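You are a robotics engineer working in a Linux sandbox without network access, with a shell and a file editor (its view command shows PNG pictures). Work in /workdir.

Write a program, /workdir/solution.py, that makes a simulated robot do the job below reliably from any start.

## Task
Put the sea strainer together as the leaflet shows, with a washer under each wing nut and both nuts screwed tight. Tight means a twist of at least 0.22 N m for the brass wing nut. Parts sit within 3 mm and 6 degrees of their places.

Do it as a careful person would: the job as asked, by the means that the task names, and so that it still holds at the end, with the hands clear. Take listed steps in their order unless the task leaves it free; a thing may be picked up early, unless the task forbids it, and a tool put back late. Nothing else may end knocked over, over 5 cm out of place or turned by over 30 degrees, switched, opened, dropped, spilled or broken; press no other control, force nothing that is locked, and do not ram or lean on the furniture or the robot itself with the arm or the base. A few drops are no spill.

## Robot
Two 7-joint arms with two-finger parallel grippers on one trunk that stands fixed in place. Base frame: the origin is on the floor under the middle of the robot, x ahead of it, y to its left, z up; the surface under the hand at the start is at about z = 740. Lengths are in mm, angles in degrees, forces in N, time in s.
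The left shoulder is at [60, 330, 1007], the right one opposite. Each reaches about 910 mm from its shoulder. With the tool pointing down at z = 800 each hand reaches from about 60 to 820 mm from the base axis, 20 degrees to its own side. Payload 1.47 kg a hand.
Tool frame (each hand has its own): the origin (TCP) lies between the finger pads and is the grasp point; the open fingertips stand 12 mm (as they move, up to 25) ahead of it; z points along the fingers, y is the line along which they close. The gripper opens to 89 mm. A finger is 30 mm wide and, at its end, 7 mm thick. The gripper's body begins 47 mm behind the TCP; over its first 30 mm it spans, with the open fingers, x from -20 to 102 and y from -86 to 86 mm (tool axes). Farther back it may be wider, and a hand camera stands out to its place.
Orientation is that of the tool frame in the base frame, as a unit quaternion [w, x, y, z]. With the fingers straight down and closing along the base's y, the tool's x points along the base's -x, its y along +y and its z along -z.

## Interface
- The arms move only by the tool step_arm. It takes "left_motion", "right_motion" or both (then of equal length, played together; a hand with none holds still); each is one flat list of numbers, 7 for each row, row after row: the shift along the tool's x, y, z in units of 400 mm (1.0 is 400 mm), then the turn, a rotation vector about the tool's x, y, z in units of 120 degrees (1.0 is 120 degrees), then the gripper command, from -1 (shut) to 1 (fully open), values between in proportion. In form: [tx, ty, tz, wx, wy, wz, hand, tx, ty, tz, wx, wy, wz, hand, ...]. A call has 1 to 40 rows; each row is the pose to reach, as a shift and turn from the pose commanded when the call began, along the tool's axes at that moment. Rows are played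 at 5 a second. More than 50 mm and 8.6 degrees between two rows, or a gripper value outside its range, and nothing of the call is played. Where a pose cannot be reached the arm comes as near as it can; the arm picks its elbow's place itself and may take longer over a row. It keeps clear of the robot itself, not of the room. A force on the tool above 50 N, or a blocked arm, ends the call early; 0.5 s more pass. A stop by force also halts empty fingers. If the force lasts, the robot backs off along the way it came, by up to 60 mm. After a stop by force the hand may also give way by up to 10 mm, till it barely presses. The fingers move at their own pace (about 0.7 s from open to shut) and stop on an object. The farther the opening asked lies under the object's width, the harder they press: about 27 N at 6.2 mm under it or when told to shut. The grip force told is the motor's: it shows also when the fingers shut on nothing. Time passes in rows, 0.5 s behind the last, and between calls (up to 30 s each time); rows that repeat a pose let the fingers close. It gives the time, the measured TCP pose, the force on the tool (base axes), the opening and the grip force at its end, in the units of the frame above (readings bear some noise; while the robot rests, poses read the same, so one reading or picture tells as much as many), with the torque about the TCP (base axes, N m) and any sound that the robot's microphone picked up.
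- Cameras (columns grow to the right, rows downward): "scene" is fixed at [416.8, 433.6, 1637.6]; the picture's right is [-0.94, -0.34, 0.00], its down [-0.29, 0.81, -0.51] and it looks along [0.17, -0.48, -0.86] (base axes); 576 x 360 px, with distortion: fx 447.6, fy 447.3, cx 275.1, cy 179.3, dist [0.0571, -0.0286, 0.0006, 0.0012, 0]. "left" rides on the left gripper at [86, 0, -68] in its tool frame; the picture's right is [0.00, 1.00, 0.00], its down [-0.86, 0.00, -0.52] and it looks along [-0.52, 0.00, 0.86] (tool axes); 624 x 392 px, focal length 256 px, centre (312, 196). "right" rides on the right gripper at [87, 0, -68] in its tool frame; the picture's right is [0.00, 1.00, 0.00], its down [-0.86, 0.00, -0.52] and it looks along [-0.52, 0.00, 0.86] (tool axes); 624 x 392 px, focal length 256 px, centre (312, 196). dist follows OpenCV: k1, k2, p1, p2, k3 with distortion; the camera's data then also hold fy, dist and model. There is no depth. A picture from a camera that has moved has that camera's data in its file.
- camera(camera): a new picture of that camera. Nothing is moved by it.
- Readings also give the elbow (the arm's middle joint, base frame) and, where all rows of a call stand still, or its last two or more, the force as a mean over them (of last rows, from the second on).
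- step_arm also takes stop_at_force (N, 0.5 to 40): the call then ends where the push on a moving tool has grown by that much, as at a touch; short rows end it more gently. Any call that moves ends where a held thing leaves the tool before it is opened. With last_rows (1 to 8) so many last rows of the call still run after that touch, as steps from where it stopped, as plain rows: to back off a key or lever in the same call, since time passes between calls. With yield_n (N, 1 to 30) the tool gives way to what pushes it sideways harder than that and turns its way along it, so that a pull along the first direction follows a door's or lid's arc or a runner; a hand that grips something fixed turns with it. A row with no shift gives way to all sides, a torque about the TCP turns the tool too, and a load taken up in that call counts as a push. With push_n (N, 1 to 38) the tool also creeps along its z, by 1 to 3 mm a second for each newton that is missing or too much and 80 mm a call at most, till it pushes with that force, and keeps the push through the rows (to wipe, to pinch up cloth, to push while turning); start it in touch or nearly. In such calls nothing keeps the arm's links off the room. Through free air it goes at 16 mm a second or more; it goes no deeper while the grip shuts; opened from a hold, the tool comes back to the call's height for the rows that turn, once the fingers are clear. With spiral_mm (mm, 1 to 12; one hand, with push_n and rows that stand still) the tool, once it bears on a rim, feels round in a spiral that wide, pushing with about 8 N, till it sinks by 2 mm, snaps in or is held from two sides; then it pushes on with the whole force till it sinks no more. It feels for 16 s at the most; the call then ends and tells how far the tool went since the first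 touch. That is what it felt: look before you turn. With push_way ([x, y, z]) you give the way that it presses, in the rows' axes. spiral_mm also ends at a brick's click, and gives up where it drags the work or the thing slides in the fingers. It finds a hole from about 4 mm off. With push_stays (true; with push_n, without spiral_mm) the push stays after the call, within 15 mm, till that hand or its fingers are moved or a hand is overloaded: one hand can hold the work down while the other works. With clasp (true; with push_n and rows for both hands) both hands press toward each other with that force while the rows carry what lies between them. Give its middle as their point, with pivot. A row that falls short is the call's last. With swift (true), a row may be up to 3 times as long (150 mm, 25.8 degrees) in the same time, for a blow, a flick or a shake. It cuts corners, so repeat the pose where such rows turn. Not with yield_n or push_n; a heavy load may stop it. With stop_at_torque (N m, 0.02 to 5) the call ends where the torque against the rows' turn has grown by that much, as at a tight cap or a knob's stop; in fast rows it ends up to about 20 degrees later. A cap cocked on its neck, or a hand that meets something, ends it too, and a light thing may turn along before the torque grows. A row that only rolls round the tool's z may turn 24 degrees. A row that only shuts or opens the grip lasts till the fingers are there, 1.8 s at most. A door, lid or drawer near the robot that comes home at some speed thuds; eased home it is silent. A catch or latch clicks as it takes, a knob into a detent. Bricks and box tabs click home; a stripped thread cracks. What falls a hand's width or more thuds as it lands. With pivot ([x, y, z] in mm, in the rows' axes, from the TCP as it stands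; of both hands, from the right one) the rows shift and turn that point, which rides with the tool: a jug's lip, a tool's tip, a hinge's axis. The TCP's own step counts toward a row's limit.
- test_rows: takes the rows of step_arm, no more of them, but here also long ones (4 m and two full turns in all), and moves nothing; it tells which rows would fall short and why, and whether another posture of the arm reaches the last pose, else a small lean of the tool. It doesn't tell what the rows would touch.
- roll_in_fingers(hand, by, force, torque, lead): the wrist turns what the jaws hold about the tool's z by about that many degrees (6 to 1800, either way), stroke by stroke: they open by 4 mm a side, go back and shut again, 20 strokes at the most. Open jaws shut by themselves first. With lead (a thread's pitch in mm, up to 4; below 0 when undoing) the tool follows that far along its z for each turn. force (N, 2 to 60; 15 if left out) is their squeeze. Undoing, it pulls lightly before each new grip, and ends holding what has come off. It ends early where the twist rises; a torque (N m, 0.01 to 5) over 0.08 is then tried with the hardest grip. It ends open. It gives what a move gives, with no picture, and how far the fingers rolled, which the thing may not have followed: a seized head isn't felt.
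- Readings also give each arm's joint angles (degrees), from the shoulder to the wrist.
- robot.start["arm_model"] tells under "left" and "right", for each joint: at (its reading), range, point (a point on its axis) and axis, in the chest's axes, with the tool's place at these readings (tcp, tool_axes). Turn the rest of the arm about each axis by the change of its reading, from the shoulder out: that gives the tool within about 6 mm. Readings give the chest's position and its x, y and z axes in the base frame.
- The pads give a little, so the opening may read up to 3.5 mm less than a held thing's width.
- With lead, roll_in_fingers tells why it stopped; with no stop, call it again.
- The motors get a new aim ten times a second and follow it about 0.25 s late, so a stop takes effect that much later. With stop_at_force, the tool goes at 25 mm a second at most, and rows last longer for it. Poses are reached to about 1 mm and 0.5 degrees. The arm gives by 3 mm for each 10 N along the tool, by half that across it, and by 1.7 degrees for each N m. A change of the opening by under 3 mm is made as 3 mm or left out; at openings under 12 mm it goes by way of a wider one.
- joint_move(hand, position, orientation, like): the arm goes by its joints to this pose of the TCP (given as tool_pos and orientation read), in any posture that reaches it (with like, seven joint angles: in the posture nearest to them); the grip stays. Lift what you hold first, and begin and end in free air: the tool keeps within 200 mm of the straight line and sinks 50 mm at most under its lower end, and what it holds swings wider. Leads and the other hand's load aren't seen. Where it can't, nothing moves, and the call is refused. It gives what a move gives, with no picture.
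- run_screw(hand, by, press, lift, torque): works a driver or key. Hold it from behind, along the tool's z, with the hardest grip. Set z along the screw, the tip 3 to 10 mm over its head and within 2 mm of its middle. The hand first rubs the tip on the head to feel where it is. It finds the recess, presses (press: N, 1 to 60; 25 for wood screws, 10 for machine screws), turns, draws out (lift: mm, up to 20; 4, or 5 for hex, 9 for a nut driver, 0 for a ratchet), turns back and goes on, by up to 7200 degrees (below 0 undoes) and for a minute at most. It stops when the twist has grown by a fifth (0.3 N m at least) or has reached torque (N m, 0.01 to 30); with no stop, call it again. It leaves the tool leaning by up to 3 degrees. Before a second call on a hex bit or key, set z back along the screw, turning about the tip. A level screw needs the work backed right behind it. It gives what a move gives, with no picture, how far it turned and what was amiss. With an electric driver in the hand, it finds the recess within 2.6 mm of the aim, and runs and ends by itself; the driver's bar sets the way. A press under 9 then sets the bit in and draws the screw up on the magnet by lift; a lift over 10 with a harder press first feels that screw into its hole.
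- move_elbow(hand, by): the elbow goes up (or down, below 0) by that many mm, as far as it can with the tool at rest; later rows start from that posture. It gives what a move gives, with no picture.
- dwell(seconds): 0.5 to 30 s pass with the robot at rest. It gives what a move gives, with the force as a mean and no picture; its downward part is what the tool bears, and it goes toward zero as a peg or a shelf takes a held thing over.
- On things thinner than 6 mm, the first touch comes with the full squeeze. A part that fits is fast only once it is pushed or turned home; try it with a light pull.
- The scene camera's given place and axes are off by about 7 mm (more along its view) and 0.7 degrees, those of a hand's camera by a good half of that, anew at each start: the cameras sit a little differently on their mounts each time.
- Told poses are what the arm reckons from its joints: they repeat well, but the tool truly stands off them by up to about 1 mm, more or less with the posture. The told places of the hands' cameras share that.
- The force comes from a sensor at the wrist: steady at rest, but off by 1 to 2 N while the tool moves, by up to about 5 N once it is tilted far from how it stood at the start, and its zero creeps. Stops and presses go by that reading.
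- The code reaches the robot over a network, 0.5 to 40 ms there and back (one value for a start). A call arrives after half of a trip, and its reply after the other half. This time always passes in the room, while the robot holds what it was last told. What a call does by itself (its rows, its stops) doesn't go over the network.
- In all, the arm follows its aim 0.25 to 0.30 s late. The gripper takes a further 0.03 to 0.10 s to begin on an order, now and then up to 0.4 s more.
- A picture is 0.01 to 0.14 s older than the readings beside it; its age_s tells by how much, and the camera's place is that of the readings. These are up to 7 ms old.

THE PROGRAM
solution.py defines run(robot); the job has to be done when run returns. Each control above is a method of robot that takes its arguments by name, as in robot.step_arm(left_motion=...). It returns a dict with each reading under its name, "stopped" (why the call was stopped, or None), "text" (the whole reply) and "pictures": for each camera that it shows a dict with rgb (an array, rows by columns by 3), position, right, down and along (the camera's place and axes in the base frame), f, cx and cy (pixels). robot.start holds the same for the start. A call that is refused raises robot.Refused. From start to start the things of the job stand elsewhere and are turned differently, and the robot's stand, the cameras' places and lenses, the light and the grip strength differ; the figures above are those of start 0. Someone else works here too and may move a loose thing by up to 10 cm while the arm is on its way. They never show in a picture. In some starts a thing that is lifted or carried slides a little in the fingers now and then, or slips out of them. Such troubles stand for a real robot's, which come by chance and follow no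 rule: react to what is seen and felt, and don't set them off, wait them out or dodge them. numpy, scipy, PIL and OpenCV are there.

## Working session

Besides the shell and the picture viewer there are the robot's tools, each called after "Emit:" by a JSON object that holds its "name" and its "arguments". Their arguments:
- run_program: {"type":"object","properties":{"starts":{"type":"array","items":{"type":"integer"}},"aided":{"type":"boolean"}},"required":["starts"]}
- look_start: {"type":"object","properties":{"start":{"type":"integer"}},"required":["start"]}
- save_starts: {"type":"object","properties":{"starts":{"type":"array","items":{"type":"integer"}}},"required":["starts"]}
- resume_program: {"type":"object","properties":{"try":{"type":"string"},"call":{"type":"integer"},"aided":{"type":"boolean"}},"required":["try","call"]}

Start 0 reads:
clock: 0.0
left_tool_pos: [366.9, 136.8, 1111.1]
left_orientation: [0.0, 0.0, 1.0, 0.0]
left_force: [0.0, 0.0, 0.0]
left_torque: [0.0, 0.0, 0.0]
left_finger_gap: 88.8
left_grip_force: 0.2
left_joint angles: [62.8, -24.2, -23.4, 114.5, -9.4, 87.9, -138.4]
left_elbow: [43.9, 406.9, 1293.9]
right_tool_pos: [437.1, -152.0, 1064.8]
right_orientation: [0.0, 0.0, 1.0, 0.0]
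right_force: [0.0, 0.0, 0.0]
right_torque: [0.0, 0.0, 0.0]
right_finger_gap: 88.8
right_grip_force: 0.1
right_joint angles: [82.9, -19.8, -48.7, 113.2, -15.0, 80.5, -141.5]
right_elbow: [90.9, -401.0, 1294.1]
chest position: [0.1, 0.1, 1007.0]
chest axes: [[1.0, -0.0004, 0.0], [0.0004, 1.0, 0.0], [0.0, 0.0, 1.0]]
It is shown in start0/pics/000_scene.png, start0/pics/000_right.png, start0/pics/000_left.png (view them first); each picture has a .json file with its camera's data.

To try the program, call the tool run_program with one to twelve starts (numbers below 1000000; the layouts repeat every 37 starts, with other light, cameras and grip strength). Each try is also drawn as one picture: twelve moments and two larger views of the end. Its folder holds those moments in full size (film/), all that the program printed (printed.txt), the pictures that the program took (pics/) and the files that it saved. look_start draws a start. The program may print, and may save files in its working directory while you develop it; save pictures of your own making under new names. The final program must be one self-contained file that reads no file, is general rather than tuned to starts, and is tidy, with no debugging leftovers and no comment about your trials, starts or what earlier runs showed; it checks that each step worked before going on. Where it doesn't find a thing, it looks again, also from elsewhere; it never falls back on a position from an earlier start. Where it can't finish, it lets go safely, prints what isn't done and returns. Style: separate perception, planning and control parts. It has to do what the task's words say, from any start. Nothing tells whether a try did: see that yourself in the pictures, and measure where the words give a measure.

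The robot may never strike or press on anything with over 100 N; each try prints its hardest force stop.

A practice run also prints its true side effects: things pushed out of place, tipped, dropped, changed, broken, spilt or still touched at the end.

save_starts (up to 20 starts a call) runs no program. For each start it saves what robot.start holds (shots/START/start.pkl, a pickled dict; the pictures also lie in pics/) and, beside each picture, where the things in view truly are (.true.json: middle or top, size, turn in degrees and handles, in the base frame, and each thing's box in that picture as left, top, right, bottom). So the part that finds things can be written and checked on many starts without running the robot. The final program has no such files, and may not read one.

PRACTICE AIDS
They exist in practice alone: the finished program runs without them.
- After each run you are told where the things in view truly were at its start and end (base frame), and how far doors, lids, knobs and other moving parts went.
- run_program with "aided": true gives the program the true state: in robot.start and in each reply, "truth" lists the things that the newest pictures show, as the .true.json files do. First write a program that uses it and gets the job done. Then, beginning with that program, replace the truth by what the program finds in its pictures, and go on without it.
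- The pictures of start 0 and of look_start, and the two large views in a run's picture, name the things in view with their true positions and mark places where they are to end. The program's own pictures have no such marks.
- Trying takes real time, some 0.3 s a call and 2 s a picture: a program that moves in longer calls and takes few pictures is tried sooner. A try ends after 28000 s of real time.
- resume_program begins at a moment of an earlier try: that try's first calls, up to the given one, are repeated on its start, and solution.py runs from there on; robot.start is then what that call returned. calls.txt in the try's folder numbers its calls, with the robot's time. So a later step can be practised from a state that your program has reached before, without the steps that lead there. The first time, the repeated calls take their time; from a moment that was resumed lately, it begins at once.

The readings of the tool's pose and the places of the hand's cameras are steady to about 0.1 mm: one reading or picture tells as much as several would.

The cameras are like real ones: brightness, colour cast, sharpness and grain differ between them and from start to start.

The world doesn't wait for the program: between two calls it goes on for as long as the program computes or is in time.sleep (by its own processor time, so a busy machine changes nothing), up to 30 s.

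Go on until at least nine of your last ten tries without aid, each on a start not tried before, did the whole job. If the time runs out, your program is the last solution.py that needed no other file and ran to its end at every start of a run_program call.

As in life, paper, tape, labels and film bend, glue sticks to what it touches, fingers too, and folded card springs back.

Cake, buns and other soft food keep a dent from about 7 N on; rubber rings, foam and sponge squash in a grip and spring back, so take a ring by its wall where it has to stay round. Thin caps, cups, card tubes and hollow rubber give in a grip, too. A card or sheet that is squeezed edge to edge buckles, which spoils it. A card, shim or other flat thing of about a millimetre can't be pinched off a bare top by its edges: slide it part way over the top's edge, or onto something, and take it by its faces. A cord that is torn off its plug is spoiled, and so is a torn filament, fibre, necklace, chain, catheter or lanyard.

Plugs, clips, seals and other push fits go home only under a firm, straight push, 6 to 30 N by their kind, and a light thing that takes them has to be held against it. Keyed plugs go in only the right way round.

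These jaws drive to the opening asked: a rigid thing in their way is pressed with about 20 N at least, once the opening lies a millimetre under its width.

```bash
cd /workdir; ls -laR . | head -50; nproc; free -g; python3 -V; cat start0/pics/*.json
```

```text
.:
total 16
drwxr-xr-x  4 agent agent 4096 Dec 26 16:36 .
drwxr-xr-x 22 root  root  4096 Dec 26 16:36 ..
drwxr-xr-x  2 agent agent 4096 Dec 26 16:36 pics
drwxr-xr-x  3 agent agent 4096 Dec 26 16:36 start0

./pics:
total 8
drwxr-xr-x 2 agent agent 4096 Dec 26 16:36 .
drwxr-xr-x 4 agent agent 4096 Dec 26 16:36 ..

./start0:
total 12
drwxr-xr-x 3 agent agent 4096 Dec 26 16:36 .
drwxr-xr-x 4 agent agent 4096 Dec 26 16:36 ..
drwxr-xr-x 2 agent agent 4096 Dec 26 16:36 pics

./start0/pics:
total 820
drwxr-xr-x 2 agent agent   4096 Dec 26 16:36 .
drwxr-xr-x 3 agent agent   4096 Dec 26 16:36 ..
-rw-r--r-- 1 agent agent    194 Jan  1  1970 000_left.json
-rw-r--r-- 1 agent agent 275863 Jan  1  1970 000_left.png
-rw-r--r-- 1 agent agent    195 Jan  1  1970 000_right.json
-rw-r--r-- 1 agent agent 271968 Jan  1  1970 000_right.png
-rw-r--r-- 1 agent agent    275 Jan  1  1970 000_scene.json
-rw-r--r-- 1 agent agent 263301 Jan  1  1970 000_scene.png
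2
               total        used        free      shared  buff/cache   available
Mem:               3           0           3           0           0           3
Swap:              0           0           0
Python 3.13.15
{"position": [279.8, 137.2, 1179.1], "right": [0.0026, 1.0, -0.0008], "down": [0.8564, -0.0019, 0.5164], "along": [0.5164, -0.002, -0.8564], "f": 256.1, "cx": 312.0, "cy": 196.0, "age_s": 0.049}{"position": [350.5, -151.6, 1133.0], "right": [0.0022, 1.0, -0.0009], "down": [0.8561, -0.0014, 0.5169], "along": [0.5169, -0.0019, -0.8561], "f": 256.1, "cx": 312.0, "cy": 196.0, "age_s": 0.05}{"position": [416.8, 433.6, 1637.6], "right": [-0.9422, -0.3351, 0.0], "down": [-0.2886, 0.8114, -0.5083], "along": [0.1704, -0.4789, -0.8612], "f": 447.6, "cx": 275.1, "cy": 179.3, "fy": 447.3, "dist": [0.0571, -0.0286, 0.0006, 0.0012, 0], "model": "radial", "age_s": 0.048}
```

View /workdir/start0/pics/000_scene.png

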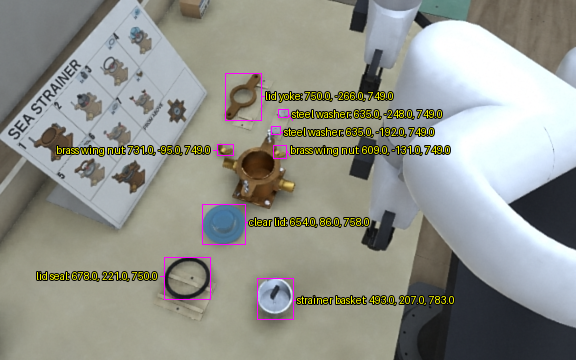

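View /workdir/start0/pics/000_right.png

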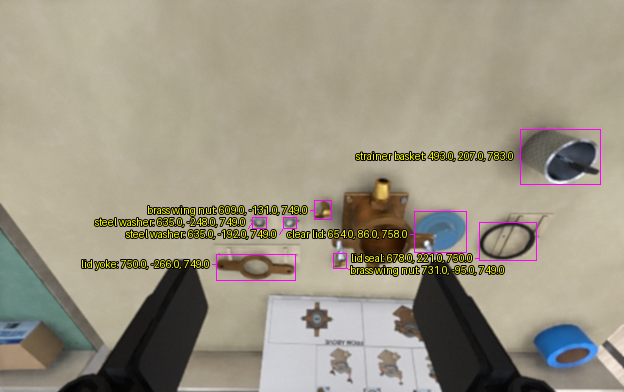

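View /workdir/start0/pics/000_left.png

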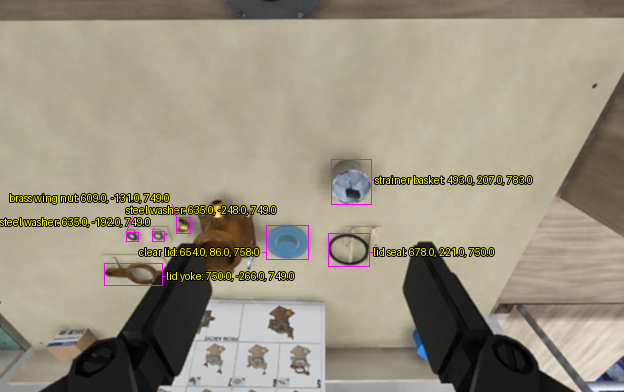

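Emit:
{"name": "save_starts", "arguments": {"starts": [0,1,2,3,4,5,6,7,8,9,10,11,12,13,14,15,16,17,18,19]}}

```text
shots/0: start.pkl, pics/000_scene.true.json, pics/000_right.true.json, pics/000_left.true.json
shots/1: start.pkl, pics/000_scene.true.json, pics/000_right.true.json, pics/000_left.true.json
shots/2: start.pkl, pics/000_scene.true.json, pics/000_right.true.json, pics/000_left.true.json
shots/3: start.pkl, pics/000_scene.true.json, pics/000_right.true.json, pics/000_left.true.json
shots/4: start.pkl, pics/000_scene.true.json, pics/000_right.true.json, pics/000_left.true.json
shots/5: start.pkl, pics/000_scene.true.json, pics/000_right.true.json, pics/000_left.true.json
shots/6: start.pkl, pics/000_scene.true.json, pics/000_right.true.json, pics/000_left.true.json
shots/7: start.pkl, pics/000_scene.true.json, pics/000_right.true.json, pics/000_left.true.json
shots/8: start.pkl, pics/000_scene.true.json, pics/000_right.true.json, pics/000_left.true.json
shots/9: start.pkl, pics/000_scene.true.json, pics/000_right.true.json, pics/000_left.true.json
shots/10: start.pkl, pics/000_scene.true.json, pics/000_right.true.json, pics/000_left.true.json
shots/11: start.pkl, pics/000_scene.true.json, pics/000_right.true.json, pics/000_left.true.json
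shots/12: start.pkl, pics/000_scene.true.json, pics/000_right.true.json, pics/000_left.true.json
shots/13: start.pkl, pics/000_scene.true.json, pics/000_right.true.json, pics/000_left.true.json
shots/14: start.pkl, pics/000_scene.true.json, pics/000_right.true.json, pics/000_left.true.json
shots/15: start.pkl, pics/000_scene.true.json, pics/000_right.true.json, pics/000_left.true.json
shots/16: start.pkl, pics/000_scene.true.json, pics/000_right.true.json, pics/000_left.true.json
shots/17: start.pkl, pics/000_scene.true.json, pics/000_right.true.json, pics/000_left.true.json
shots/18: start.pkl, pics/000_scene.true.json, pics/000_right.true.json, pics/000_left.true.json
shots/19: start.pkl, pics/000_scene.true.json, pics/000_right.true.json, pics/000_left.true.json
```

```bash
cd /workdir; ls -R shots | head -40; cat shots/0/pics/*scene.true.json; pip list 2>/dev/null
```

```text
shots:
0
1
10
11
12
13
14
15
16
17
18
19
2
3
4
5
6
7
8
9

shots/0:
pics
start.pkl

shots/0/pics:
000_left.json
000_left.png
000_left.true.json
000_right.json
000_right.png
000_right.true.json
000_scene.json
000_scene.png
000_scene.true.json

shots/1:
pics
start.pkl
{"time_s": 0.0, "things": [{"name": "strainer basket", "centre": [493.0, 207.0, 783.0], "size": [67.0, 67.0, 86.0], "yaw": -100.0, "tilt": 0, "foot_top_z": [740.0, 826.0], "box": [257, 278, 293, 319]}, {"name": "lid seal", "centre": [678.0, 221.0, 750.0], "size": [92.0, 92.0, 5.0], "yaw": -88.0, "tilt": 10, "foot_top_z": [740.0, 760.0], "box": [164, 257, 210, 299]}, {"name": "clear lid", "centre": [654.0, 86.0, 758.0], "size": [92.0, 92.0, 36.0], "yaw": 75.0, "tilt": 0, "foot_top_z": [740.0, 776.0], "box": [202, 204, 245, 244]}, {"name": "lid yoke", "centre": [750.0, -266.0, 749.0], "size": [160.0, 70.0, 8.0], "yaw": -99.0, "tilt":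 4, "foot_top_z": [739.0, 759.0], "box": [225, 73, 261, 120]}, {"name": "steel washer", "centre": [635.0, -192.0, 749.0], "size": [24.0, 24.0, 2.0], "yaw": -90.0, "tilt": 0, "foot_top_z": [748.0, 750.0], "box": [271, 126, 280, 134]}, {"name": "steel washer", "centre": [635.0, -248.0, 749.0], "size": [24.0, 24.0, 2.0], "yaw": -90.0, "tilt": 0, "foot_top_z": [748.0, 750.0], "box": [278, 109, 288, 117]}, {"name": "brass wing nut", "centre": [731.0, -95.0, 749.0], "size": [39.0, 18.0, 22.0], "yaw": -9.0, "tilt": 90, "foot_top_z": [740.0, 758.0], "box": [217, 144, 233, 155]}, {"name": "brass wing nut", "centre": [609.0, -131.0, 749.0], "size": [39.0, 18.0, 22.0], "yaw": -23.0, "tilt": 90, "foot_top_z": [740.0, 758.0], "box": [273, 145, 286, 158]}]}
```

Emit:
{"name": "save_starts", "arguments": {"starts": [20,21,22,23,24,25,26,27,28,29,30,31,32,33,34,35,36]}}

```text
shots/20: start.pkl, pics/000_scene.true.json, pics/000_right.true.json, pics/000_left.true.json
shots/21: start.pkl, pics/000_scene.true.json, pics/000_right.true.json, pics/000_left.true.json
shots/22: start.pkl, pics/000_scene.true.json, pics/000_right.true.json, pics/000_left.true.json
shots/23: start.pkl, pics/000_scene.true.json, pics/000_right.true.json, pics/000_left.true.json
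shots/24: start.pkl, pics/000_scene.true.json, pics/000_right.true.json, pics/000_left.true.json
shots/25: start.pkl, pics/000_scene.true.json, pics/000_right.true.json, pics/000_left.true.json
shots/26: start.pkl, pics/000_scene.true.json, pics/000_right.true.json, pics/000_left.true.json
shots/27: start.pkl, pics/000_scene.true.json, pics/000_right.true.json, pics/000_left.true.json
shots/28: start.pkl, pics/000_scene.true.json, pics/000_right.true.json, pics/000_left.true.json
shots/29: start.pkl, pics/000_scene.true.json, pics/000_right.true.json, pics/000_left.true.json
shots/30: start.pkl, pics/000_scene.true.json, pics/000_right.true.json, pics/000_left.true.json
shots/31: start.pkl, pics/000_scene.true.json, pics/000_right.true.json, pics/000_left.true.json
shots/32: start.pkl, pics/000_scene.true.json, pics/000_right.true.json, pics/000_left.true.json
shots/33: start.pkl, pics/000_scene.true.json, pics/000_right.true.json, pics/000_left.true.json
shots/34: start.pkl, pics/000_scene.true.json, pics/000_right.true.json, pics/000_left.true.json
shots/35: start.pkl, pics/000_scene.true.json, pics/000_right.true.json, pics/000_left.true.json
shots/36: start.pkl, pics/000_scene.true.json, pics/000_right.true.json, pics/000_left.true.json
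```

```bash
cd /workdir; cat > /workdir/mont.py <<'E'
import sys, cv2, numpy as np
def mont(files, out, cols=3, scale=1.0):
    ims=[cv2.imread(f) for f in files]
    ims=[cv2.resize(i,None,fx=scale,fy=scale,interpolation=cv2.INTER_CUBIC) for i in ims]
    h=max(i.shape[0] for i in ims); w=max(i.shape[1] for i in ims)
    rows=(len(ims)+cols-1)//cols
    M=np.zeros((rows*h,cols*w,3),np.uint8)
    for k,i in enumerate(ims):
        cv2.putText(i,'/'.join(files[k].split('/')[-3:]),(4,14),0,0.45,(0,0,255),1)
        M[k//cols*h:k//cols*h+i.shape[0],k%cols*w:k%cols*w+i.shape[1]]=i
    cv2.imwrite(out,M)
if __name__=='__main__':
    mont(sys.argv[4:],sys.argv[1],int(sys.argv[2]),float(sys.argv[3]))
E
mkdir -p v; python3 mont.py v/m.png 3 1 shots/{0,1,2,3,4,5,6,7,8,9,10,11}/pics/000_scene.png
python3 - <<'E'
import pickle,json
s=pickle.load(open('shots/0/start.pkl','rb'))
for k,v in s.items():
    if k=='pictures': print({c:list(p.keys()) for c,p in v.items()})
    else: print(k,':',v)
import scipy,cv2,numpy;print(scipy.__version__,cv2.__version__,numpy.__version__)
E
```

```text
stopped : None
text : clock: 0.0
left_tool_pos: [366.9, 136.8, 1111.1]
left_orientation: [0.0, 0.0, 1.0, 0.0]
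left_force: [0.0, 0.0, 0.0]
left_torque: [0.0, 0.0, 0.0]
left_finger_gap: 88.8
left_grip_force: 0.2
left_joint angles: [62.8, -24.2, -23.4, 114.5, -9.4, 87.9, -138.4]
left_elbow: [43.9, 406.9, 1293.9]
right_tool_pos: [437.1, -152.0, 1064.8]
right_orientation: [0.0, 0.0, 1.0, 0.0]
right_force: [0.0, 0.0, 0.0]
right_torque: [0.0, 0.0, 0.0]
right_finger_gap: 88.8
right_grip_force: 0.1
right_joint angles: [82.9, -19.8, -48.7, 113.2, -15.0, 80.5, -141.5]
right_elbow: [90.9, -401.0, 1294.1]
chest position: [0.1, 0.1, 1007.0]
chest axes: [[1.0, -0.0004, 0.0], [0.0004, 1.0, 0.0], [0.0, 0.0, 1.0]]
clock : 0.0
left_tool_pos : [366.9, 136.8, 1111.1]
left_orientation : [0.0, 0.0, 1.0, 0.0]
left_force : [0.0, 0.0, 0.0]
left_torque : [0.0, 0.0, 0.0]
left_finger_gap : 88.8
left_grip_force : 0.2
left_joint angles : [62.8, -24.2, -23.4, 114.5, -9.4, 87.9, -138.4]
left_elbow : [43.9, 406.9, 1293.9]
right_tool_pos : [437.1, -152.0, 1064.8]
right_orientation : [0.0, 0.0, 1.0, 0.0]
right_force : [0.0, 0.0, 0.0]
right_torque : [0.0, 0.0, 0.0]
right_finger_gap : 88.8
right_grip_force : 0.1
right_joint angles : [82.9, -19.8, -48.7, 113.2, -15.0, 80.5, -141.5]
right_elbow : [90.9, -401.0, 1294.1]
chest position : [0.1, 0.1, 1007.0]
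chest axes : [[1.0, -0.0004, 0.0], [0.0004, 1.0, 0.0], [0.0, 0.0, 1.0]]
{'scene': ['position', 'right', 'down', 'along', 'f', 'cx', 'cy', 'fy', 'dist', 'model', 'age_s', 'rgb'], 'right': ['position', 'right', 'down', 'along', 'f', 'cx', 'cy', 'age_s', 'rgb'], 'left': ['position', 'right', 'down', 'along', 'f', 'cx', 'cy', 'age_s', 'rgb']}
arm_model : {'left': {'at': [62.78, -24.21, -23.37, 114.53, -9.37, 87.94, -138.41], 'range': [[-175.0, 175.0], [-116.0, 118.0], [-175.0, 175.0], [-3.0, 181.0], [-175.0, 175.0], [-95.0, 178.0], [-175.0, 175.0]], 'point': [[60.0, 330.0, 0.0], [60.0, 330.0, 0.0], [5.0, 436.9, 267.2], [43.7, 407.3, 287.0], [310.0, 187.6, 351.0], [310.0, 187.6, 351.0], [366.8, 137.1, 254.0]], 'axis': [[0.0, 0.0, -1.0], [0.8893, 0.4574, 0.0], [0.1876, -0.3647, -0.912], [0.6508, 0.7416, -0.1627], [-0.7472, 0.6637, 0.0361], [0.6641, 0.7477, 0.0], [0.0001, -0.0001, 1.0]], 'slides': [False, False, False, False, False, False, False], 'tcp': [366.8, 137.1, 104.2], 'tool_axes': [[-1.0, 0.0004, 0.0001], [0.0004, 1.0, 0.0001], [-0.0001, 0.0001, -1.0]]}, 'right': {'at': [82.92, -19.8, -48.73, 113.22, -14.97, 80.46, -141.53], 'range': [[-175.0, 175.0], [-116.0, 118.0], [-175.0, 175.0], [-3.0, 181.0], [-175.0, 175.0], [-95.0, 178.0], [-175.0, 175.0]], 'point': [[60.0, -330.0, 0.0], [60.0, -330.0, 0.0], [47.8, -428.5, 275.7], [90.9, -401.0, 287.4], [377.6, -198.9, 304.5], [377.6, -198.9, 304.5], [437.1, -151.7, 207.5]], 'axis': [[0.0, 0.0, 1.0], [-0.9924, 0.1233, 0.0], [-0.0418, -0.3362, 0.9409], [-0.5673, 0.7831, 0.2547], [0.7723, 0.6133, -0.1656], [-0.6219, 0.7831, -0.0001], [0.0002, 0.0001, -1.0]], 'slides': [False, False, False, False, False, False, False], 'tcp': [437.2, -151.7, 57.7], 'tool_axes': [[-1.0, 0.0003, -0.0002], [0.0003, 1.0, 0.0001], [0.0002, 0.0001, -1.0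]]}}
1.16.1 4.12.0 2.3.5
```

View /workdir/v/m.png

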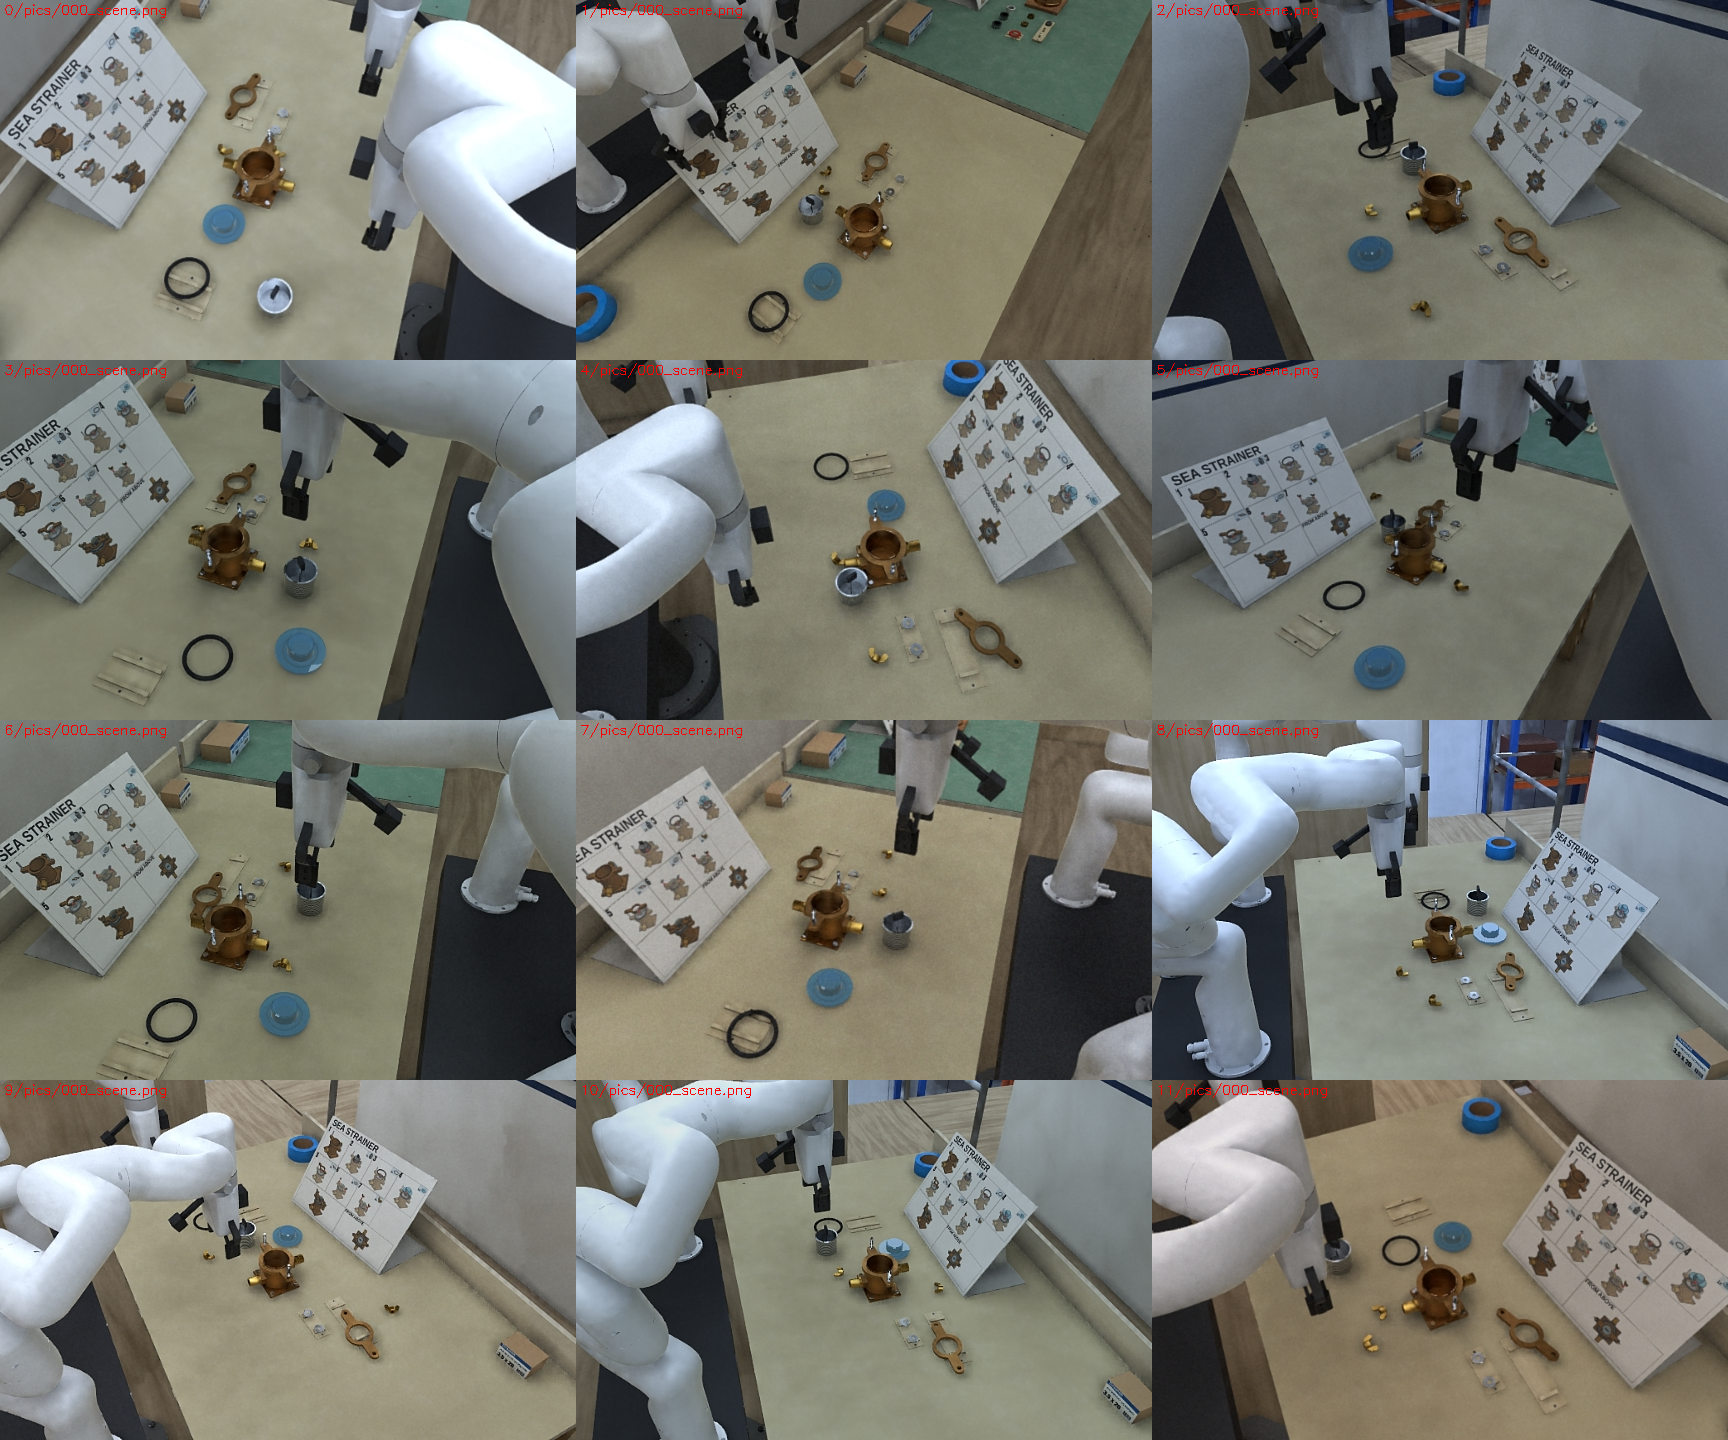

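```bash
cd /workdir; python3 - <<'E'
import json,pickle
for s in range(37):
    T={}
    for c in ['scene','left','right']:
        for t in json.load(open(f'shots/{s}/pics/000_{c}.true.json'))['things']:
            T[(t['name'],tuple(t['centre']))]=t
    st=pickle.load(open(f'shots/{s}/start.pkl','rb'))
    print(s,'L',st['left_tool_pos'],st['left_orientation'],'R',st['right_tool_pos'],st['right_orientation'],'chest',st['chest position'],st['chest axes'][0])
    print('    '+' | '.join(f"{k[0].split()[-1]} {[int(x) for x in k[1]]} y{int(t['yaw'])} t{t['tilt']}" for k,t in sorted(T.items())))
E
```

```text
0 L [366.9, 136.8, 1111.1] [0.0, 0.0, 1.0, 0.0] R [437.1, -152.0, 1064.8] [0.0, 0.0, 1.0, 0.0] chest [0.1, 0.1, 1007.0] [1.0, -0.0004, 0.0]
    nut [609, -131, 749] y-23 t90 | nut [731, -95, 749] y-9 t90 | lid [654, 86, 758] y75 t0 | seal [678, 221, 750] y-88 t10 | yoke [750, -266, 749] y-99 t4 | washer [635, -248, 749] y-90 t0 | washer [635, -192, 749] y-90 t0 | basket [493, 207, 783] y-100 t0
1 L [363.5, 145.1, 1086.3] [0.0, 0.0, 1.0, 0.0] R [430.5, -170.0, 1033.7] [0.0, 0.0, 1.0, 0.0] chest [0.2, -0.1, 1006.9] [1.0, 0.0, 0.0]
    nut [525, 95, 749] y-99 t90 | nut [561, 35, 749] y163 t90 | lid [724, -174, 758] y176 t0 | seal [667, -300, 750] y88 t0 | yoke [624, 211, 752] y98 t0 | washer [715, 198, 749] y90 t0 | washer [717, 143, 749] y93 t0 | basket [584, -43, 783] y-178 t0 | leaflet [392, -10, 873] y89 t0
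2 L [353.7, 167.9, 1101.9] [0.0, 0.001, 1.0, 0.001] R [340.0, -194.2, 1129.4] [0.0, 0.0, 1.0, 0.001] chest [-0.0, -0.1, 1007.0] [1.0, -0.0004, 0.0]
    nut [397, -246, 749] y-59 t90 | nut [434, 42, 749] y84 t90 | lid [377, -78, 758] y-158 t0 | seal [561, 277, 747] y-85 t6 | yoke [663, -212, 749] y-91 t7 | washer [585, -248, 749] y-90 t0 | washer [585, -192, 749] y-90 t0 | basket [607, 138, 783] y-16 t0
3 L [370.5, 126.4, 1124.3] [0.0, 0.0, 1.0, 0.0] R [433.9, -160.2, 1068.3] [0.001, 0.0, 1.0, 0.001] chest [-0.1, -0.1, 1007.0] [1.0, -0.0004, 0.0]
    nut [429, -101, 749] y-169 t90 | nut [669, -50, 749] y154 t90 | lid [359, 149, 758] y171 t0 | seal [511, 219, 742] y-53 t0 | yoke [657, -225, 752] y-97 t0 | washer [585, -198, 749] y-90 t0 | washer [585, -142, 749] y-90 t0 | basket [410, 8, 783] y131 t0
4 L [385.4, 70.7, 1099.8] [0.0, 0.0, 1.0, -0.001] R [411.4, -213.0, 1048.3] [0.001, 0.002, 1.0, 0.001] chest [0.1, -0.1, 1007.0] [1.0, -0.0004, 0.0]
    nut [577, -62, 749] y129 t90 | nut [605, -294, 749] y140 t90 | lid [722, 57, 758] y138 t0 | seal [620, 217, 742] y-78 t0 | yoke [831, -308, 748] y-58 t5 | washer [685, -298, 749] y-90 t0 | washer [685, -242, 749] y-90 t0 | basket [589, -146, 783] y-157 t0
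5 L [364.6, 143.0, 1133.8] [0.0, 0.001, 1.0, 0.0] R [359.5, -155.0, 1115.5] [0.0, 0.0, 1.0, 0.0] chest [-0.0, -0.1, 1007.1] [1.0, -0.0004, 0.0]
    nut [491, -35, 749] y-13 t90 | nut [910, -233, 749] y-106 t90 | lid [495, 238, 758] y153 t0 | seal [688, 132, 742] y-90 t0 | yoke [718, -246, 752] y-82 t0 | washer [635, -248, 749] y-90 t0 | washer [635, -192, 749] y-90 t0 | basket [734, -101, 783] y-38 t0
6 L [384.6, 74.7, 1067.3] [0.0, 0.0, 1.0, 0.0] R [393.0, -244.3, 1073.2] [0.002, 0.001, 1.0, -0.001] chest [-0.0, 0.0, 1007.0] [1.0, -0.0004, 0.0]
    nut [448, 30, 749] y175 t90 | nut [541, -276, 749] y140 t90 | lid [409, 139, 758] y137 t0 | seal [602, 210, 742] y-92 t0 | yoke [682, -113, 749] y-88 t4 | washer [585, -198, 749] y-90 t0 | washer [585, -142, 749] y-90 t0 | basket [444, -158, 783] y174 t0
7 L [373.1, 117.5, 1117.3] [0.0, 0.001, 1.0, 0.0] R [434.6, -158.8, 1054.6] [0.001, 0.001, 1.0, 0.001] chest [0.1, -0.1, 1007.1] [1.0, -0.0004, 0.0]
    nut [496, -149, 749] y44 t90 | nut [529, -314, 749] y129 t90 | lid [499, 168, 758] y-105 t0 | seal [590, 312, 749] y-90 t8 | yoke [715, -203, 746] y-85 t3 | washer [585, -198, 749] y-90 t0 | washer [585, -142, 749] y-90 t0 | basket [414, -11, 783] y-134 t0
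8 L [517.6, 84.2, 1052.5] [0.0, 0.0, 1.0, 0.0] R [402.8, -228.2, 1046.1] [0.001, 0.001, 1.0, 0.0] chest [0.0, 0.1, 1007.0] [1.0, -0.0004, 0.0]
    nut [438, -169, 749] y110 t90 | nut [489, -293, 749] y103 t90 | lid [716, -70, 758] y114 t0 | seal [620, 151, 748] y-83 t7 | yoke [705, -235, 750] y-114 t10 | washer [584, -241, 749] y-92 t0 | washer [585, -298, 749] y-90 t0 | basket [729, 70, 783] y76 t0
9 L [401.0, 232.1, 1043.2] [0.001, -0.001, 1.0, 0.001] R [445.7, -123.5, 1031.1] [0.0, -0.001, 1.0, -0.001] chest [0.1, -0.2, 1006.8] [1.0, -0.0004, 0.0]
    nut [485, 131, 749] y110 t90 | nut [839, -278, 749] y148 t90 | lid [732, 99, 758] y-68 t0 | seal [547, 289, 742] y-69 t0 | yoke [716, -307, 749] y-93 t6 | washer [635, -247, 749] y-90 t0 | washer [635, -192, 749] y-90 t0 | basket [611, 143, 783] y-92 t0
10 L [386.7, 254.1, 1056.6] [0.0, 0.0, 1.0, 0.0] R [382.0, -87.3, 1138.0] [0.0, 0.002, 1.0, -0.001] chest [0.1, 0.0, 1007.2] [1.0, -0.0004, 0.0]
    nut [480, 87, 749] y-125 t90 | nut [721, -53, 749] y-113 t90 | lid [665, 136, 758] y-57 t0 | seal [509, 310, 742] y-73 t0 | yoke [653, -245, 750] y-93 t10 | washer [585, -198, 749] y-90 t0 | washer [585, -142, 749] y-90 t0 | basket [474, 201, 783] y-94 t0
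11 L [369.6, 129.7, 1129.1] [0.0, 0.001, 1.0, 0.0] R [371.1, -125.8, 1081.0] [0.0, 0.0, 1.0, 0.0] chest [0.1, -0.1, 1006.9] [1.0, -0.0004, 0.0]
    nut [447, -76, 749] y96 t90 | nut [495, -12, 749] y-76 t90 | lid [730, 113, 758] y80 t0 | seal [603, 131, 742] y-94 t0 | yoke [752, -187, 749] y-73 t8 | washer [629, -248, 749] y-94 t0 | washer [634, -194, 749] y-89 t0 | basket [456, 151, 783] y136 t0
12 L [393.0, 244.1, 1064.0] [0.0, 0.0, 1.0, -0.001] R [384.0, -77.3, 1067.8] [0.0, 0.001, 1.0, 0.0] chest [0.2, -0.0, 1006.9] [1.0, -0.0004, 0.0]
    nut [497, 15, 749] y145 t90 | nut [524, -212, 749] y141 t90 | lid [636, 276, 758] y-108 t0 | seal [496, 364, 742] y-114 t0 | yoke [675, -109, 752] y-93 t0 | washer [585, -98, 749] y-90 t0 | washer [585, -42, 749] y-90 t0 | basket [454, 191, 783] y46 t0
13 L [383.5, 258.7, 1107.6] [0.001, 0.0, 1.0, 0.0] R [438.3, -148.6, 1041.9] [0.0, 0.001, 1.0, 0.0] chest [-0.1, -0.0, 1006.9] [1.0, -0.0004, 0.0]
    nut [389, -177, 749] y-75 t90 | nut [705, 45, 749] y-7 t90 | lid [649, 204, 758] y35 t0 | seal [535, 384, 747] y-77 t6 | yoke [686, -80, 750] y-90 t5 | washer [576, -148, 749] y-91 t0 | washer [581, -94, 749] y-84 t0 | basket [410, 194, 783] y145 t0
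14 L [369.6, 130.7, 1087.4] [0.0, 0.001, 1.0, 0.0] R [409.3, -214.3, 1030.7] [0.0, 0.0, 1.0, 0.0] chest [-0.1, -0.1, 1007.0] [1.0, -0.0004, 0.0]
    nut [457, -179, 749] y107 t90 | nut [674, 53, 749] y-158 t90 | lid [632, 139, 758] y-88 t0 | seal [639, 279, 747] y-92 t6 | yoke [685, -230, 751] y-90 t3 | washer [585, -248, 749] y-90 t0 | washer [585, -192, 749] y-90 t0 | basket [518, 90, 783] y-122 t0
15 L [374.3, 272.2, 1127.0] [-0.001, 0.001, 1.0, 0.0] R [387.8, -559.4, 1075.9] [0.0, 0.0, 1.0, 0.001] chest [-0.2, 0.1, 1007.0] [1.0, -0.0004, 0.0]
    nut [557, -38, 749] y-158 t90 | nut [732, -47, 749] y-164 t90 | lid [466, 153, 758] y-54 t0 | seal [621, 365, 750] y-89 t0 | yoke [700, -190, 749] y-93 t9 | washer [585, -148, 749] y-90 t0 | washer [585, -92, 749] y-90 t0 | basket [465, 290, 783] y-31 t0
16 L [498.7, 74.9, 1111.1] [0.0, 0.001, 1.0, 0.0] R [425.3, -291.3, 1040.7] [0.001, 0.0, 1.0, 0.0] chest [0.0, 0.1, 1006.9] [1.0, -0.0004, 0.0]
    nut [474, -287, 749] y66 t90 | nut [521, -359, 749] y-45 t90 | lid [476, 59, 758] y18 t0 | seal [501, 264, 742] y-114 t0 | yoke [667, -310, 747] y-97 t0 | washer [585, -248, 749] y-90 t0 | washer [585, -192, 749] y-90 t0 | basket [447, -176, 783] y-114 t0
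17 L [434.1, 160.5, 1030.9] [0.0, 0.001, 1.0, 0.0] R [424.4, -185.8, 1045.3] [0.001, 0.001, 1.0, 0.0] chest [0.0, -0.0, 1007.1] [1.0, -0.0004, 0.0]
    nut [386, -17, 749] y-41 t90 | nut [672, 27, 749] y176 t90 | lid [644, 132, 758] y-49 t0 | seal [596, 346, 747] y-112 t6 | yoke [705, -105, 746] y-57 t3 | washer [585, -198, 749] y-90 t0 | washer [589, -141, 749] y-91 t0 | basket [436, -117, 783] y155 t0
18 L [371.8, 121.1, 1086.8] [0.0, 0.001, 1.0, 0.001] R [393.0, -243.7, 1097.9] [0.0, 0.0, 1.0, 0.0] chest [0.1, -0.1, 1007.0] [1.0, -0.0004, 0.0]
    nut [469, -181, 749] y-124 t90 | nut [687, 7, 749] y49 t90 | lid [707, -115, 758] y-109 t0 | seal [754, 178, 742] y-74 t0 | yoke [718, -335, 746] y-77 t3 | washer [585, -298, 749] y-90 t0 | washer [585, -242, 749] y-90 t0 | basket [470, -9, 783] y103 t0
19 L [361.8, 149.6, 1122.8] [0.0, 0.0, 1.0, 0.0] R [413.7, -207.3, 1092.9] [0.0, 0.001, 1.0, 0.0] chest [0.0, 0.2, 1007.0] [1.0, -0.0004, 0.0]
    nut [421, 81, 749] y-79 t90 | nut [548, -275, 749] y-95 t90 | lid [708, 122, 758] y-62 t0 | seal [568, 329, 747] y-90 t6 | yoke [717, -203, 746] y-81 t3 | washer [585, -198, 749] y-90 t0 | washer [585, -142, 749] y-90 t0 | basket [527, 167, 783] y-105 t0
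20 L [347.9, 180.0, 1111.6] [0.0, 0.001, 1.0, 0.0] R [434.3, -159.4, 1065.4] [0.001, 0.0, 1.0, -0.002] chest [0.2, -0.0, 1007.1] [1.0, -0.0004, 0.0]
    nut [523, -177, 749] y-95 t90 | nut [547, -33, 749] y95 t90 | lid [680, 144, 758] y-135 t0 | seal [567, 308, 742] y-54 t0 | yoke [717, -242, 751] y-97 t3 | washer [631, -144, 749] y-92 t0 | washer [642, -200, 749] y-89 t0 | basket [492, 44, 783] y105 t0
21 L [382.2, 85.9, 1123.9] [-0.001, 0.001, 1.0, 0.001] R [372.2, -274.7, 1119.4] [-0.001, 0.0, 1.0, 0.001] chest [0.0, -0.1, 1006.9] [1.0, -0.0004, 0.0]
    nut [527, -202, 749] y-171 t90 | nut [645, -183, 749] y-6 t90 | lid [522, -30, 758] y77 t0 | seal [630, 160, 747] y-106 t5 | yoke [757, -259, 749] y-90 t8 | washer [685, -298, 749] y-90 t0 | washer [685, -242, 749] y-90 t0 | basket [768, 85, 783] y-48 t0
22 L [423.2, 187.4, 1030.7] [0.0, 0.0, 1.0, 0.0] R [406.1, -222.1, 1081.9] [0.0, 0.0, 1.0, 0.0] chest [-0.0, -0.1, 1007.0] [1.0, -0.0004, 0.0]
    nut [512, -159, 749] y-161 t90 | nut [564, -230, 749] y83 t90 | lid [454, 5, 758] y155 t0 | seal [652, 234, 742] y-67 t0 | yoke [717, -192, 751] y-91 t3 | washer [635, -148, 749] y-90 t0 | washer [637, -93, 749] y-78 t0 | basket [775, 56, 783] y-55 t0
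23 L [326.0, 217.6, 1139.2] [-0.001, -0.001, 1.0, 0.0] R [381.2, -91.1, 1090.5] [0.002, 0.001, 1.0, -0.001] chest [-0.1, -0.1, 1007.0] [1.0, -0.0004, 0.0]
    nut [394, -37, 749] y-24 t90 | nut [443, 38, 749] y161 t90 | lid [753, 112, 758] y-82 t0 | seal [711, 294, 747] y-103 t6 | yoke [744, -162, 751] y-85 t12 | washer [635, -148, 749] y-90 t0 | washer [635, -92, 749] y-90 t0 | basket [599, 204, 783] y-83 t0
24 L [379.8, 95.5, 1073.7] [0.0, -0.002, 1.0, -0.001] R [380.8, -262.4, 1091.8] [0.0, 0.0, 1.0, 0.0] chest [-0.1, -0.0, 1006.9] [1.0, -0.0004, 0.0]
    nut [494, -244, 749] y33 t90 | nut [565, -340, 749] y-46 t90 | lid [698, 47, 758] y-92 t0 | seal [683, 184, 750] y-91 t1 | yoke [785, -311, 744] y-86 t0 | washer [635, -242, 749] y-90 t0 | washer [636, -296, 749] y-89 t0 | basket [564, 148, 783] y-3 t0
25 L [411.2, 212.8, 1082.1] [0.0, 0.0, 1.0, -0.001] R [387.0, -60.8, 1060.6] [0.0, 0.001, 1.0, 0.0] chest [0.1, 0.0, 1007.0] [1.0, -0.0004, 0.0]
    nut [525, -14, 749] y-74 t90 | nut [546, -131, 749] y19 t90 | lid [463, 155, 758] y-96 t0 | seal [757, 371, 747] y-70 t6 | yoke [730, -56, 749] y-82 t7 | washer [627, -42, 749] y-93 t0 | washer [638, -98, 749] y-87 t0 | basket [680, 226, 783] y-133 t0
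26 L [435.2, 159.2, 1030.4] [0.0, -0.001, 1.0, -0.001] R [422.9, -188.5, 1046.3] [0.001, 0.001, 1.0, 0.0] chest [-0.0, 0.0, 1006.8] [1.0, -0.0004, 0.0]
    nut [386, -229, 749] y16 t90 | nut [519, -267, 749] y42 t90 | lid [664, 107, 758] y-19 t0 | seal [717, 257, 742] y-56 t0 | yoke [699, -139, 748] y-66 t8 | washer [585, -198, 749] y-90 t0 | washer [585, -142, 749] y-90 t0 | basket [413, 145, 783] y37 t0
27 L [417.9, 199.0, 1074.1] [0.0, 0.0, 1.0, 0.0] R [342.9, -190.5, 1129.7] [0.0, 0.002, 1.0, 0.0] chest [0.1, -0.0, 1007.1] [1.0, -0.0004, 0.0]
    nut [411, 26, 749] y-70 t90 | nut [565, 23, 749] y-9 t90 | lid [732, 10, 758] y-33 t0 | seal [572, 171, 747] y-91 t6 | yoke [726, -278, 746] y-111 t3 | washer [585, -298, 749] y-90 t0 | washer [585, -242, 749] y-90 t0 | basket [418, 217, 783] y-151 t0
28 L [357.9, 159.1, 1086.8] [0.0, 0.0, 1.0, 0.0] R [398.0, -236.2, 1089.0] [0.0, 0.001, 1.0, -0.001] chest [-0.0, -0.1, 1007.0] [1.0, -0.0004, 0.0]
    nut [481, -149, 749] y-159 t90 | nut [513, -288, 749] y56 t90 | lid [665, 114, 758] y-161 t0 | seal [529, 254, 744] y-92 t2 | yoke [692, -178, 751] y-85 t11 | washer [585, -198, 749] y-90 t0 | washer [585, -142, 749] y-90 t0 | basket [695, -10, 783] y-56 t0
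29 L [448.9, 212.9, 1072.7] [0.0, 0.0, 1.0, 0.0] R [366.2, -138.0, 1136.5] [0.0, 0.0, 1.0, 0.0] chest [-0.0, -0.1, 1007.0] [1.0, 0.0, 0.0]
    nut [439, -198, 749] y59 t90 | nut [485, -40, 749] y33 t90 | lid [486, 217, 758] y-118 t0 | seal [784, 262, 742] y-108 t0 | yoke [715, -245, 752] y-91 t0 | washer [629, -195, 749] y-88 t0 | washer [640, -248, 749] y-91 t0 | basket [495, 49, 783] y178 t0
30 L [413.7, 207.1, 1094.9] [0.0, 0.0, 1.0, 0.0] R [380.1, -95.2, 1103.3] [0.0, 0.0, 1.0, 0.0] chest [0.1, -0.1, 1006.9] [1.0, 0.0, 0.0]
    nut [449, -78, 749] y-56 t90 | nut [512, -169, 749] y-110 t90 | lid [705, 155, 758] y177 t0 | seal [515, 418, 742] y-59 t0 | yoke [701, -129, 750] y-112 t4 | washer [585, -98, 749] y-90 t0 | washer [585, -42, 749] y-90 t0 | basket [453, 113, 783] y-161 t0
31 L [385.3, 68.1, 1106.0] [0.0, 0.001, 1.0, 0.0] R [404.8, -225.0, 1066.2] [0.001, 0.001, 1.0, 0.0] chest [-0.0, 0.1, 1007.0] [1.0, -0.0004, 0.0]
    nut [542, 25, 749] y-33 t90 | nut [696, -74, 749] y-146 t90 | lid [677, 34, 758] y36 t0 | seal [499, 246, 742] y-110 t0 | yoke [684, -249, 748] y-92 t8 | washer [585, -298, 749] y-90 t0 | washer [585, -242, 749] y-90 t0 | basket [503, -215, 783] y-85 t0
32 L [366.4, 138.6, 1094.0] [0.0, 0.0, 1.0, 0.0] R [371.4, -125.6, 1102.2] [0.0, 0.001, 1.0, 0.0] chest [0.1, -0.2, 1007.0] [1.0, -0.0004, 0.0]
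    nut [470, -268, 749] y170 t90 | nut [492, -135, 749] y-48 t90 | lid [647, 149, 758] y-46 t0 | seal [571, 344, 747] y-107 t5 | yoke [690, -190, 750] y-67 t4 | washer [583, -143, 749] y-94 t0 | washer [585, -198, 749] y-90 t0 | basket [366, 84, 783] y15 t0
33 L [417.1, 200.3, 1086.7] [0.0, 0.0, 1.0, 0.0] R [360.0, -154.3, 1127.2] [0.0, 0.0, 1.0, 0.0] chest [-0.1, 0.2, 1006.9] [1.0, 0.0, 0.0]
    nut [481, -145, 749] y-7 t90 | nut [541, -226, 749] y-66 t90 | lid [420, 103, 758] y-136 t0 | seal [542, 423, 747] y-82 t6 | yoke [675, -55, 747] y-72 t0 | washer [585, -98, 749] y-90 t0 | washer [585, -42, 749] y-90 t0 | basket [537, 270, 783] y-140 t0
34 L [387.1, 253.7, 1110.5] [0.001, 0.0, 1.0, 0.0] R [368.4, -132.9, 1126.3] [0.0, 0.0, 1.0, 0.0] chest [-0.0, 0.1, 1007.0] [1.0, -0.0004, 0.0]
    nut [422, -41, 749] y-137 t90 | nut [749, 52, 749] y38 t90 | lid [543, 284, 758] y-144 t0 | seal [664, 451, 748] y-89 t7 | yoke [744, -80, 750] y-92 t11 | washer [635, -98, 749] y-90 t0 | washer [635, -42, 749] y-90 t0 | basket [553, 29, 783] y161 t0
35 L [445.4, 125.1, 1046.9] [0.0, 0.0, 1.0, 0.0] R [405.0, -224.4, 1058.5] [0.001, 0.0, 1.0, 0.0] chest [0.0, -0.1, 1007.0] [1.0, -0.0004, 0.0]
    nut [379, 64, 749] y-19 t90 | nut [475, -245, 749] y90 t90 | lid [726, 82, 758] y-120 t0 | seal [538, 229, 742] y-67 t0 | yoke [714, -150, 749] y-60 t4 | washer [585, -148, 749] y-90 t0 | washer [594, -90, 749] y-89 t0 | basket [481, 104, 783] y-164 t0
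36 L [354.5, 168.4, 1115.7] [0.001, -0.001, 1.0, 0.002] R [374.3, -116.3, 1105.0] [0.0, 0.001, 1.0, 0.0] chest [-0.0, 0.0, 1007.1] [1.0, -0.0004, 0.0]
    nut [409, 2, 749] y-11 t90 | nut [659, 169, 749] y-23 t90 | lid [426, 157, 758] y89 t0 | seal [663, 296, 742] y-55 t0 | yoke [727, -118, 748] y-116 t7 | washer [585, -98, 749] y-90 t0 | washer [585, -42, 749] y-90 t0 | basket [648, 24, 783] y4 t0
```

Emit:
{"name": "look_start", "arguments": {"start": 3}}

```text
clock: 0.0
left_tool_pos: [370.5, 126.4, 1124.3]
left_orientation: [0.0, 0.0, 1.0, 0.0]
left_force: [0.0, 0.0, 0.0]
left_torque: [0.0, 0.0, 0.0]
left_finger_gap: 88.9
left_grip_force: 0.1
left_joint angles: [53.1, -20.5, -15.5, 110.7, -5.4, 89.1, -141.4]
left_elbow: [37.9, 382.9, 1298.9]
right_tool_pos: [433.9, -160.2, 1068.3]
right_orientation: [0.001, 0.0, 1.0, 0.001]
right_force: [0.0, 0.0, 0.0]
right_torque: [0.0, 0.0, 0.0]
right_finger_gap: 88.9
right_grip_force: 0.0
right_joint angles: [85.3, -23.1, -50.1, 113.7, -17.7, 81.8, -139.8]
right_elbow: [92.9, -417.0, 1290.1]
chest position: [-0.1, -0.1, 1007.0]
chest axes: [[1.0, -0.0004, 0.0], [0.0004, 1.0, 0.0], [0.0, 0.0, 1.0]]
pictures: runs/003_start3/pics/000_scene.png, runs/003_start3/pics/000_right.png, runs/003_start3/pics/000_left.png
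```

View /workdir/runs/003_start3/pics/000_scene.png

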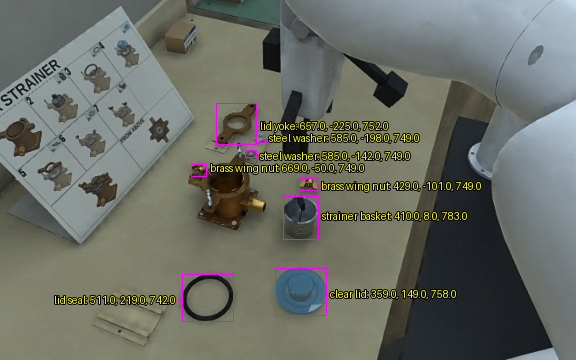

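```bash
cd /workdir; python3 mont.py v/m.png 3 1 shots/{1,2,3,4,5,6}/pics/000_{left,right}.png; python3 mont.py v/m2.png 3 1 shots/{12,13,14,15,16,17,18,19,20,21,22,23}/pics/000_scene.png
```

```text
(no output)
```

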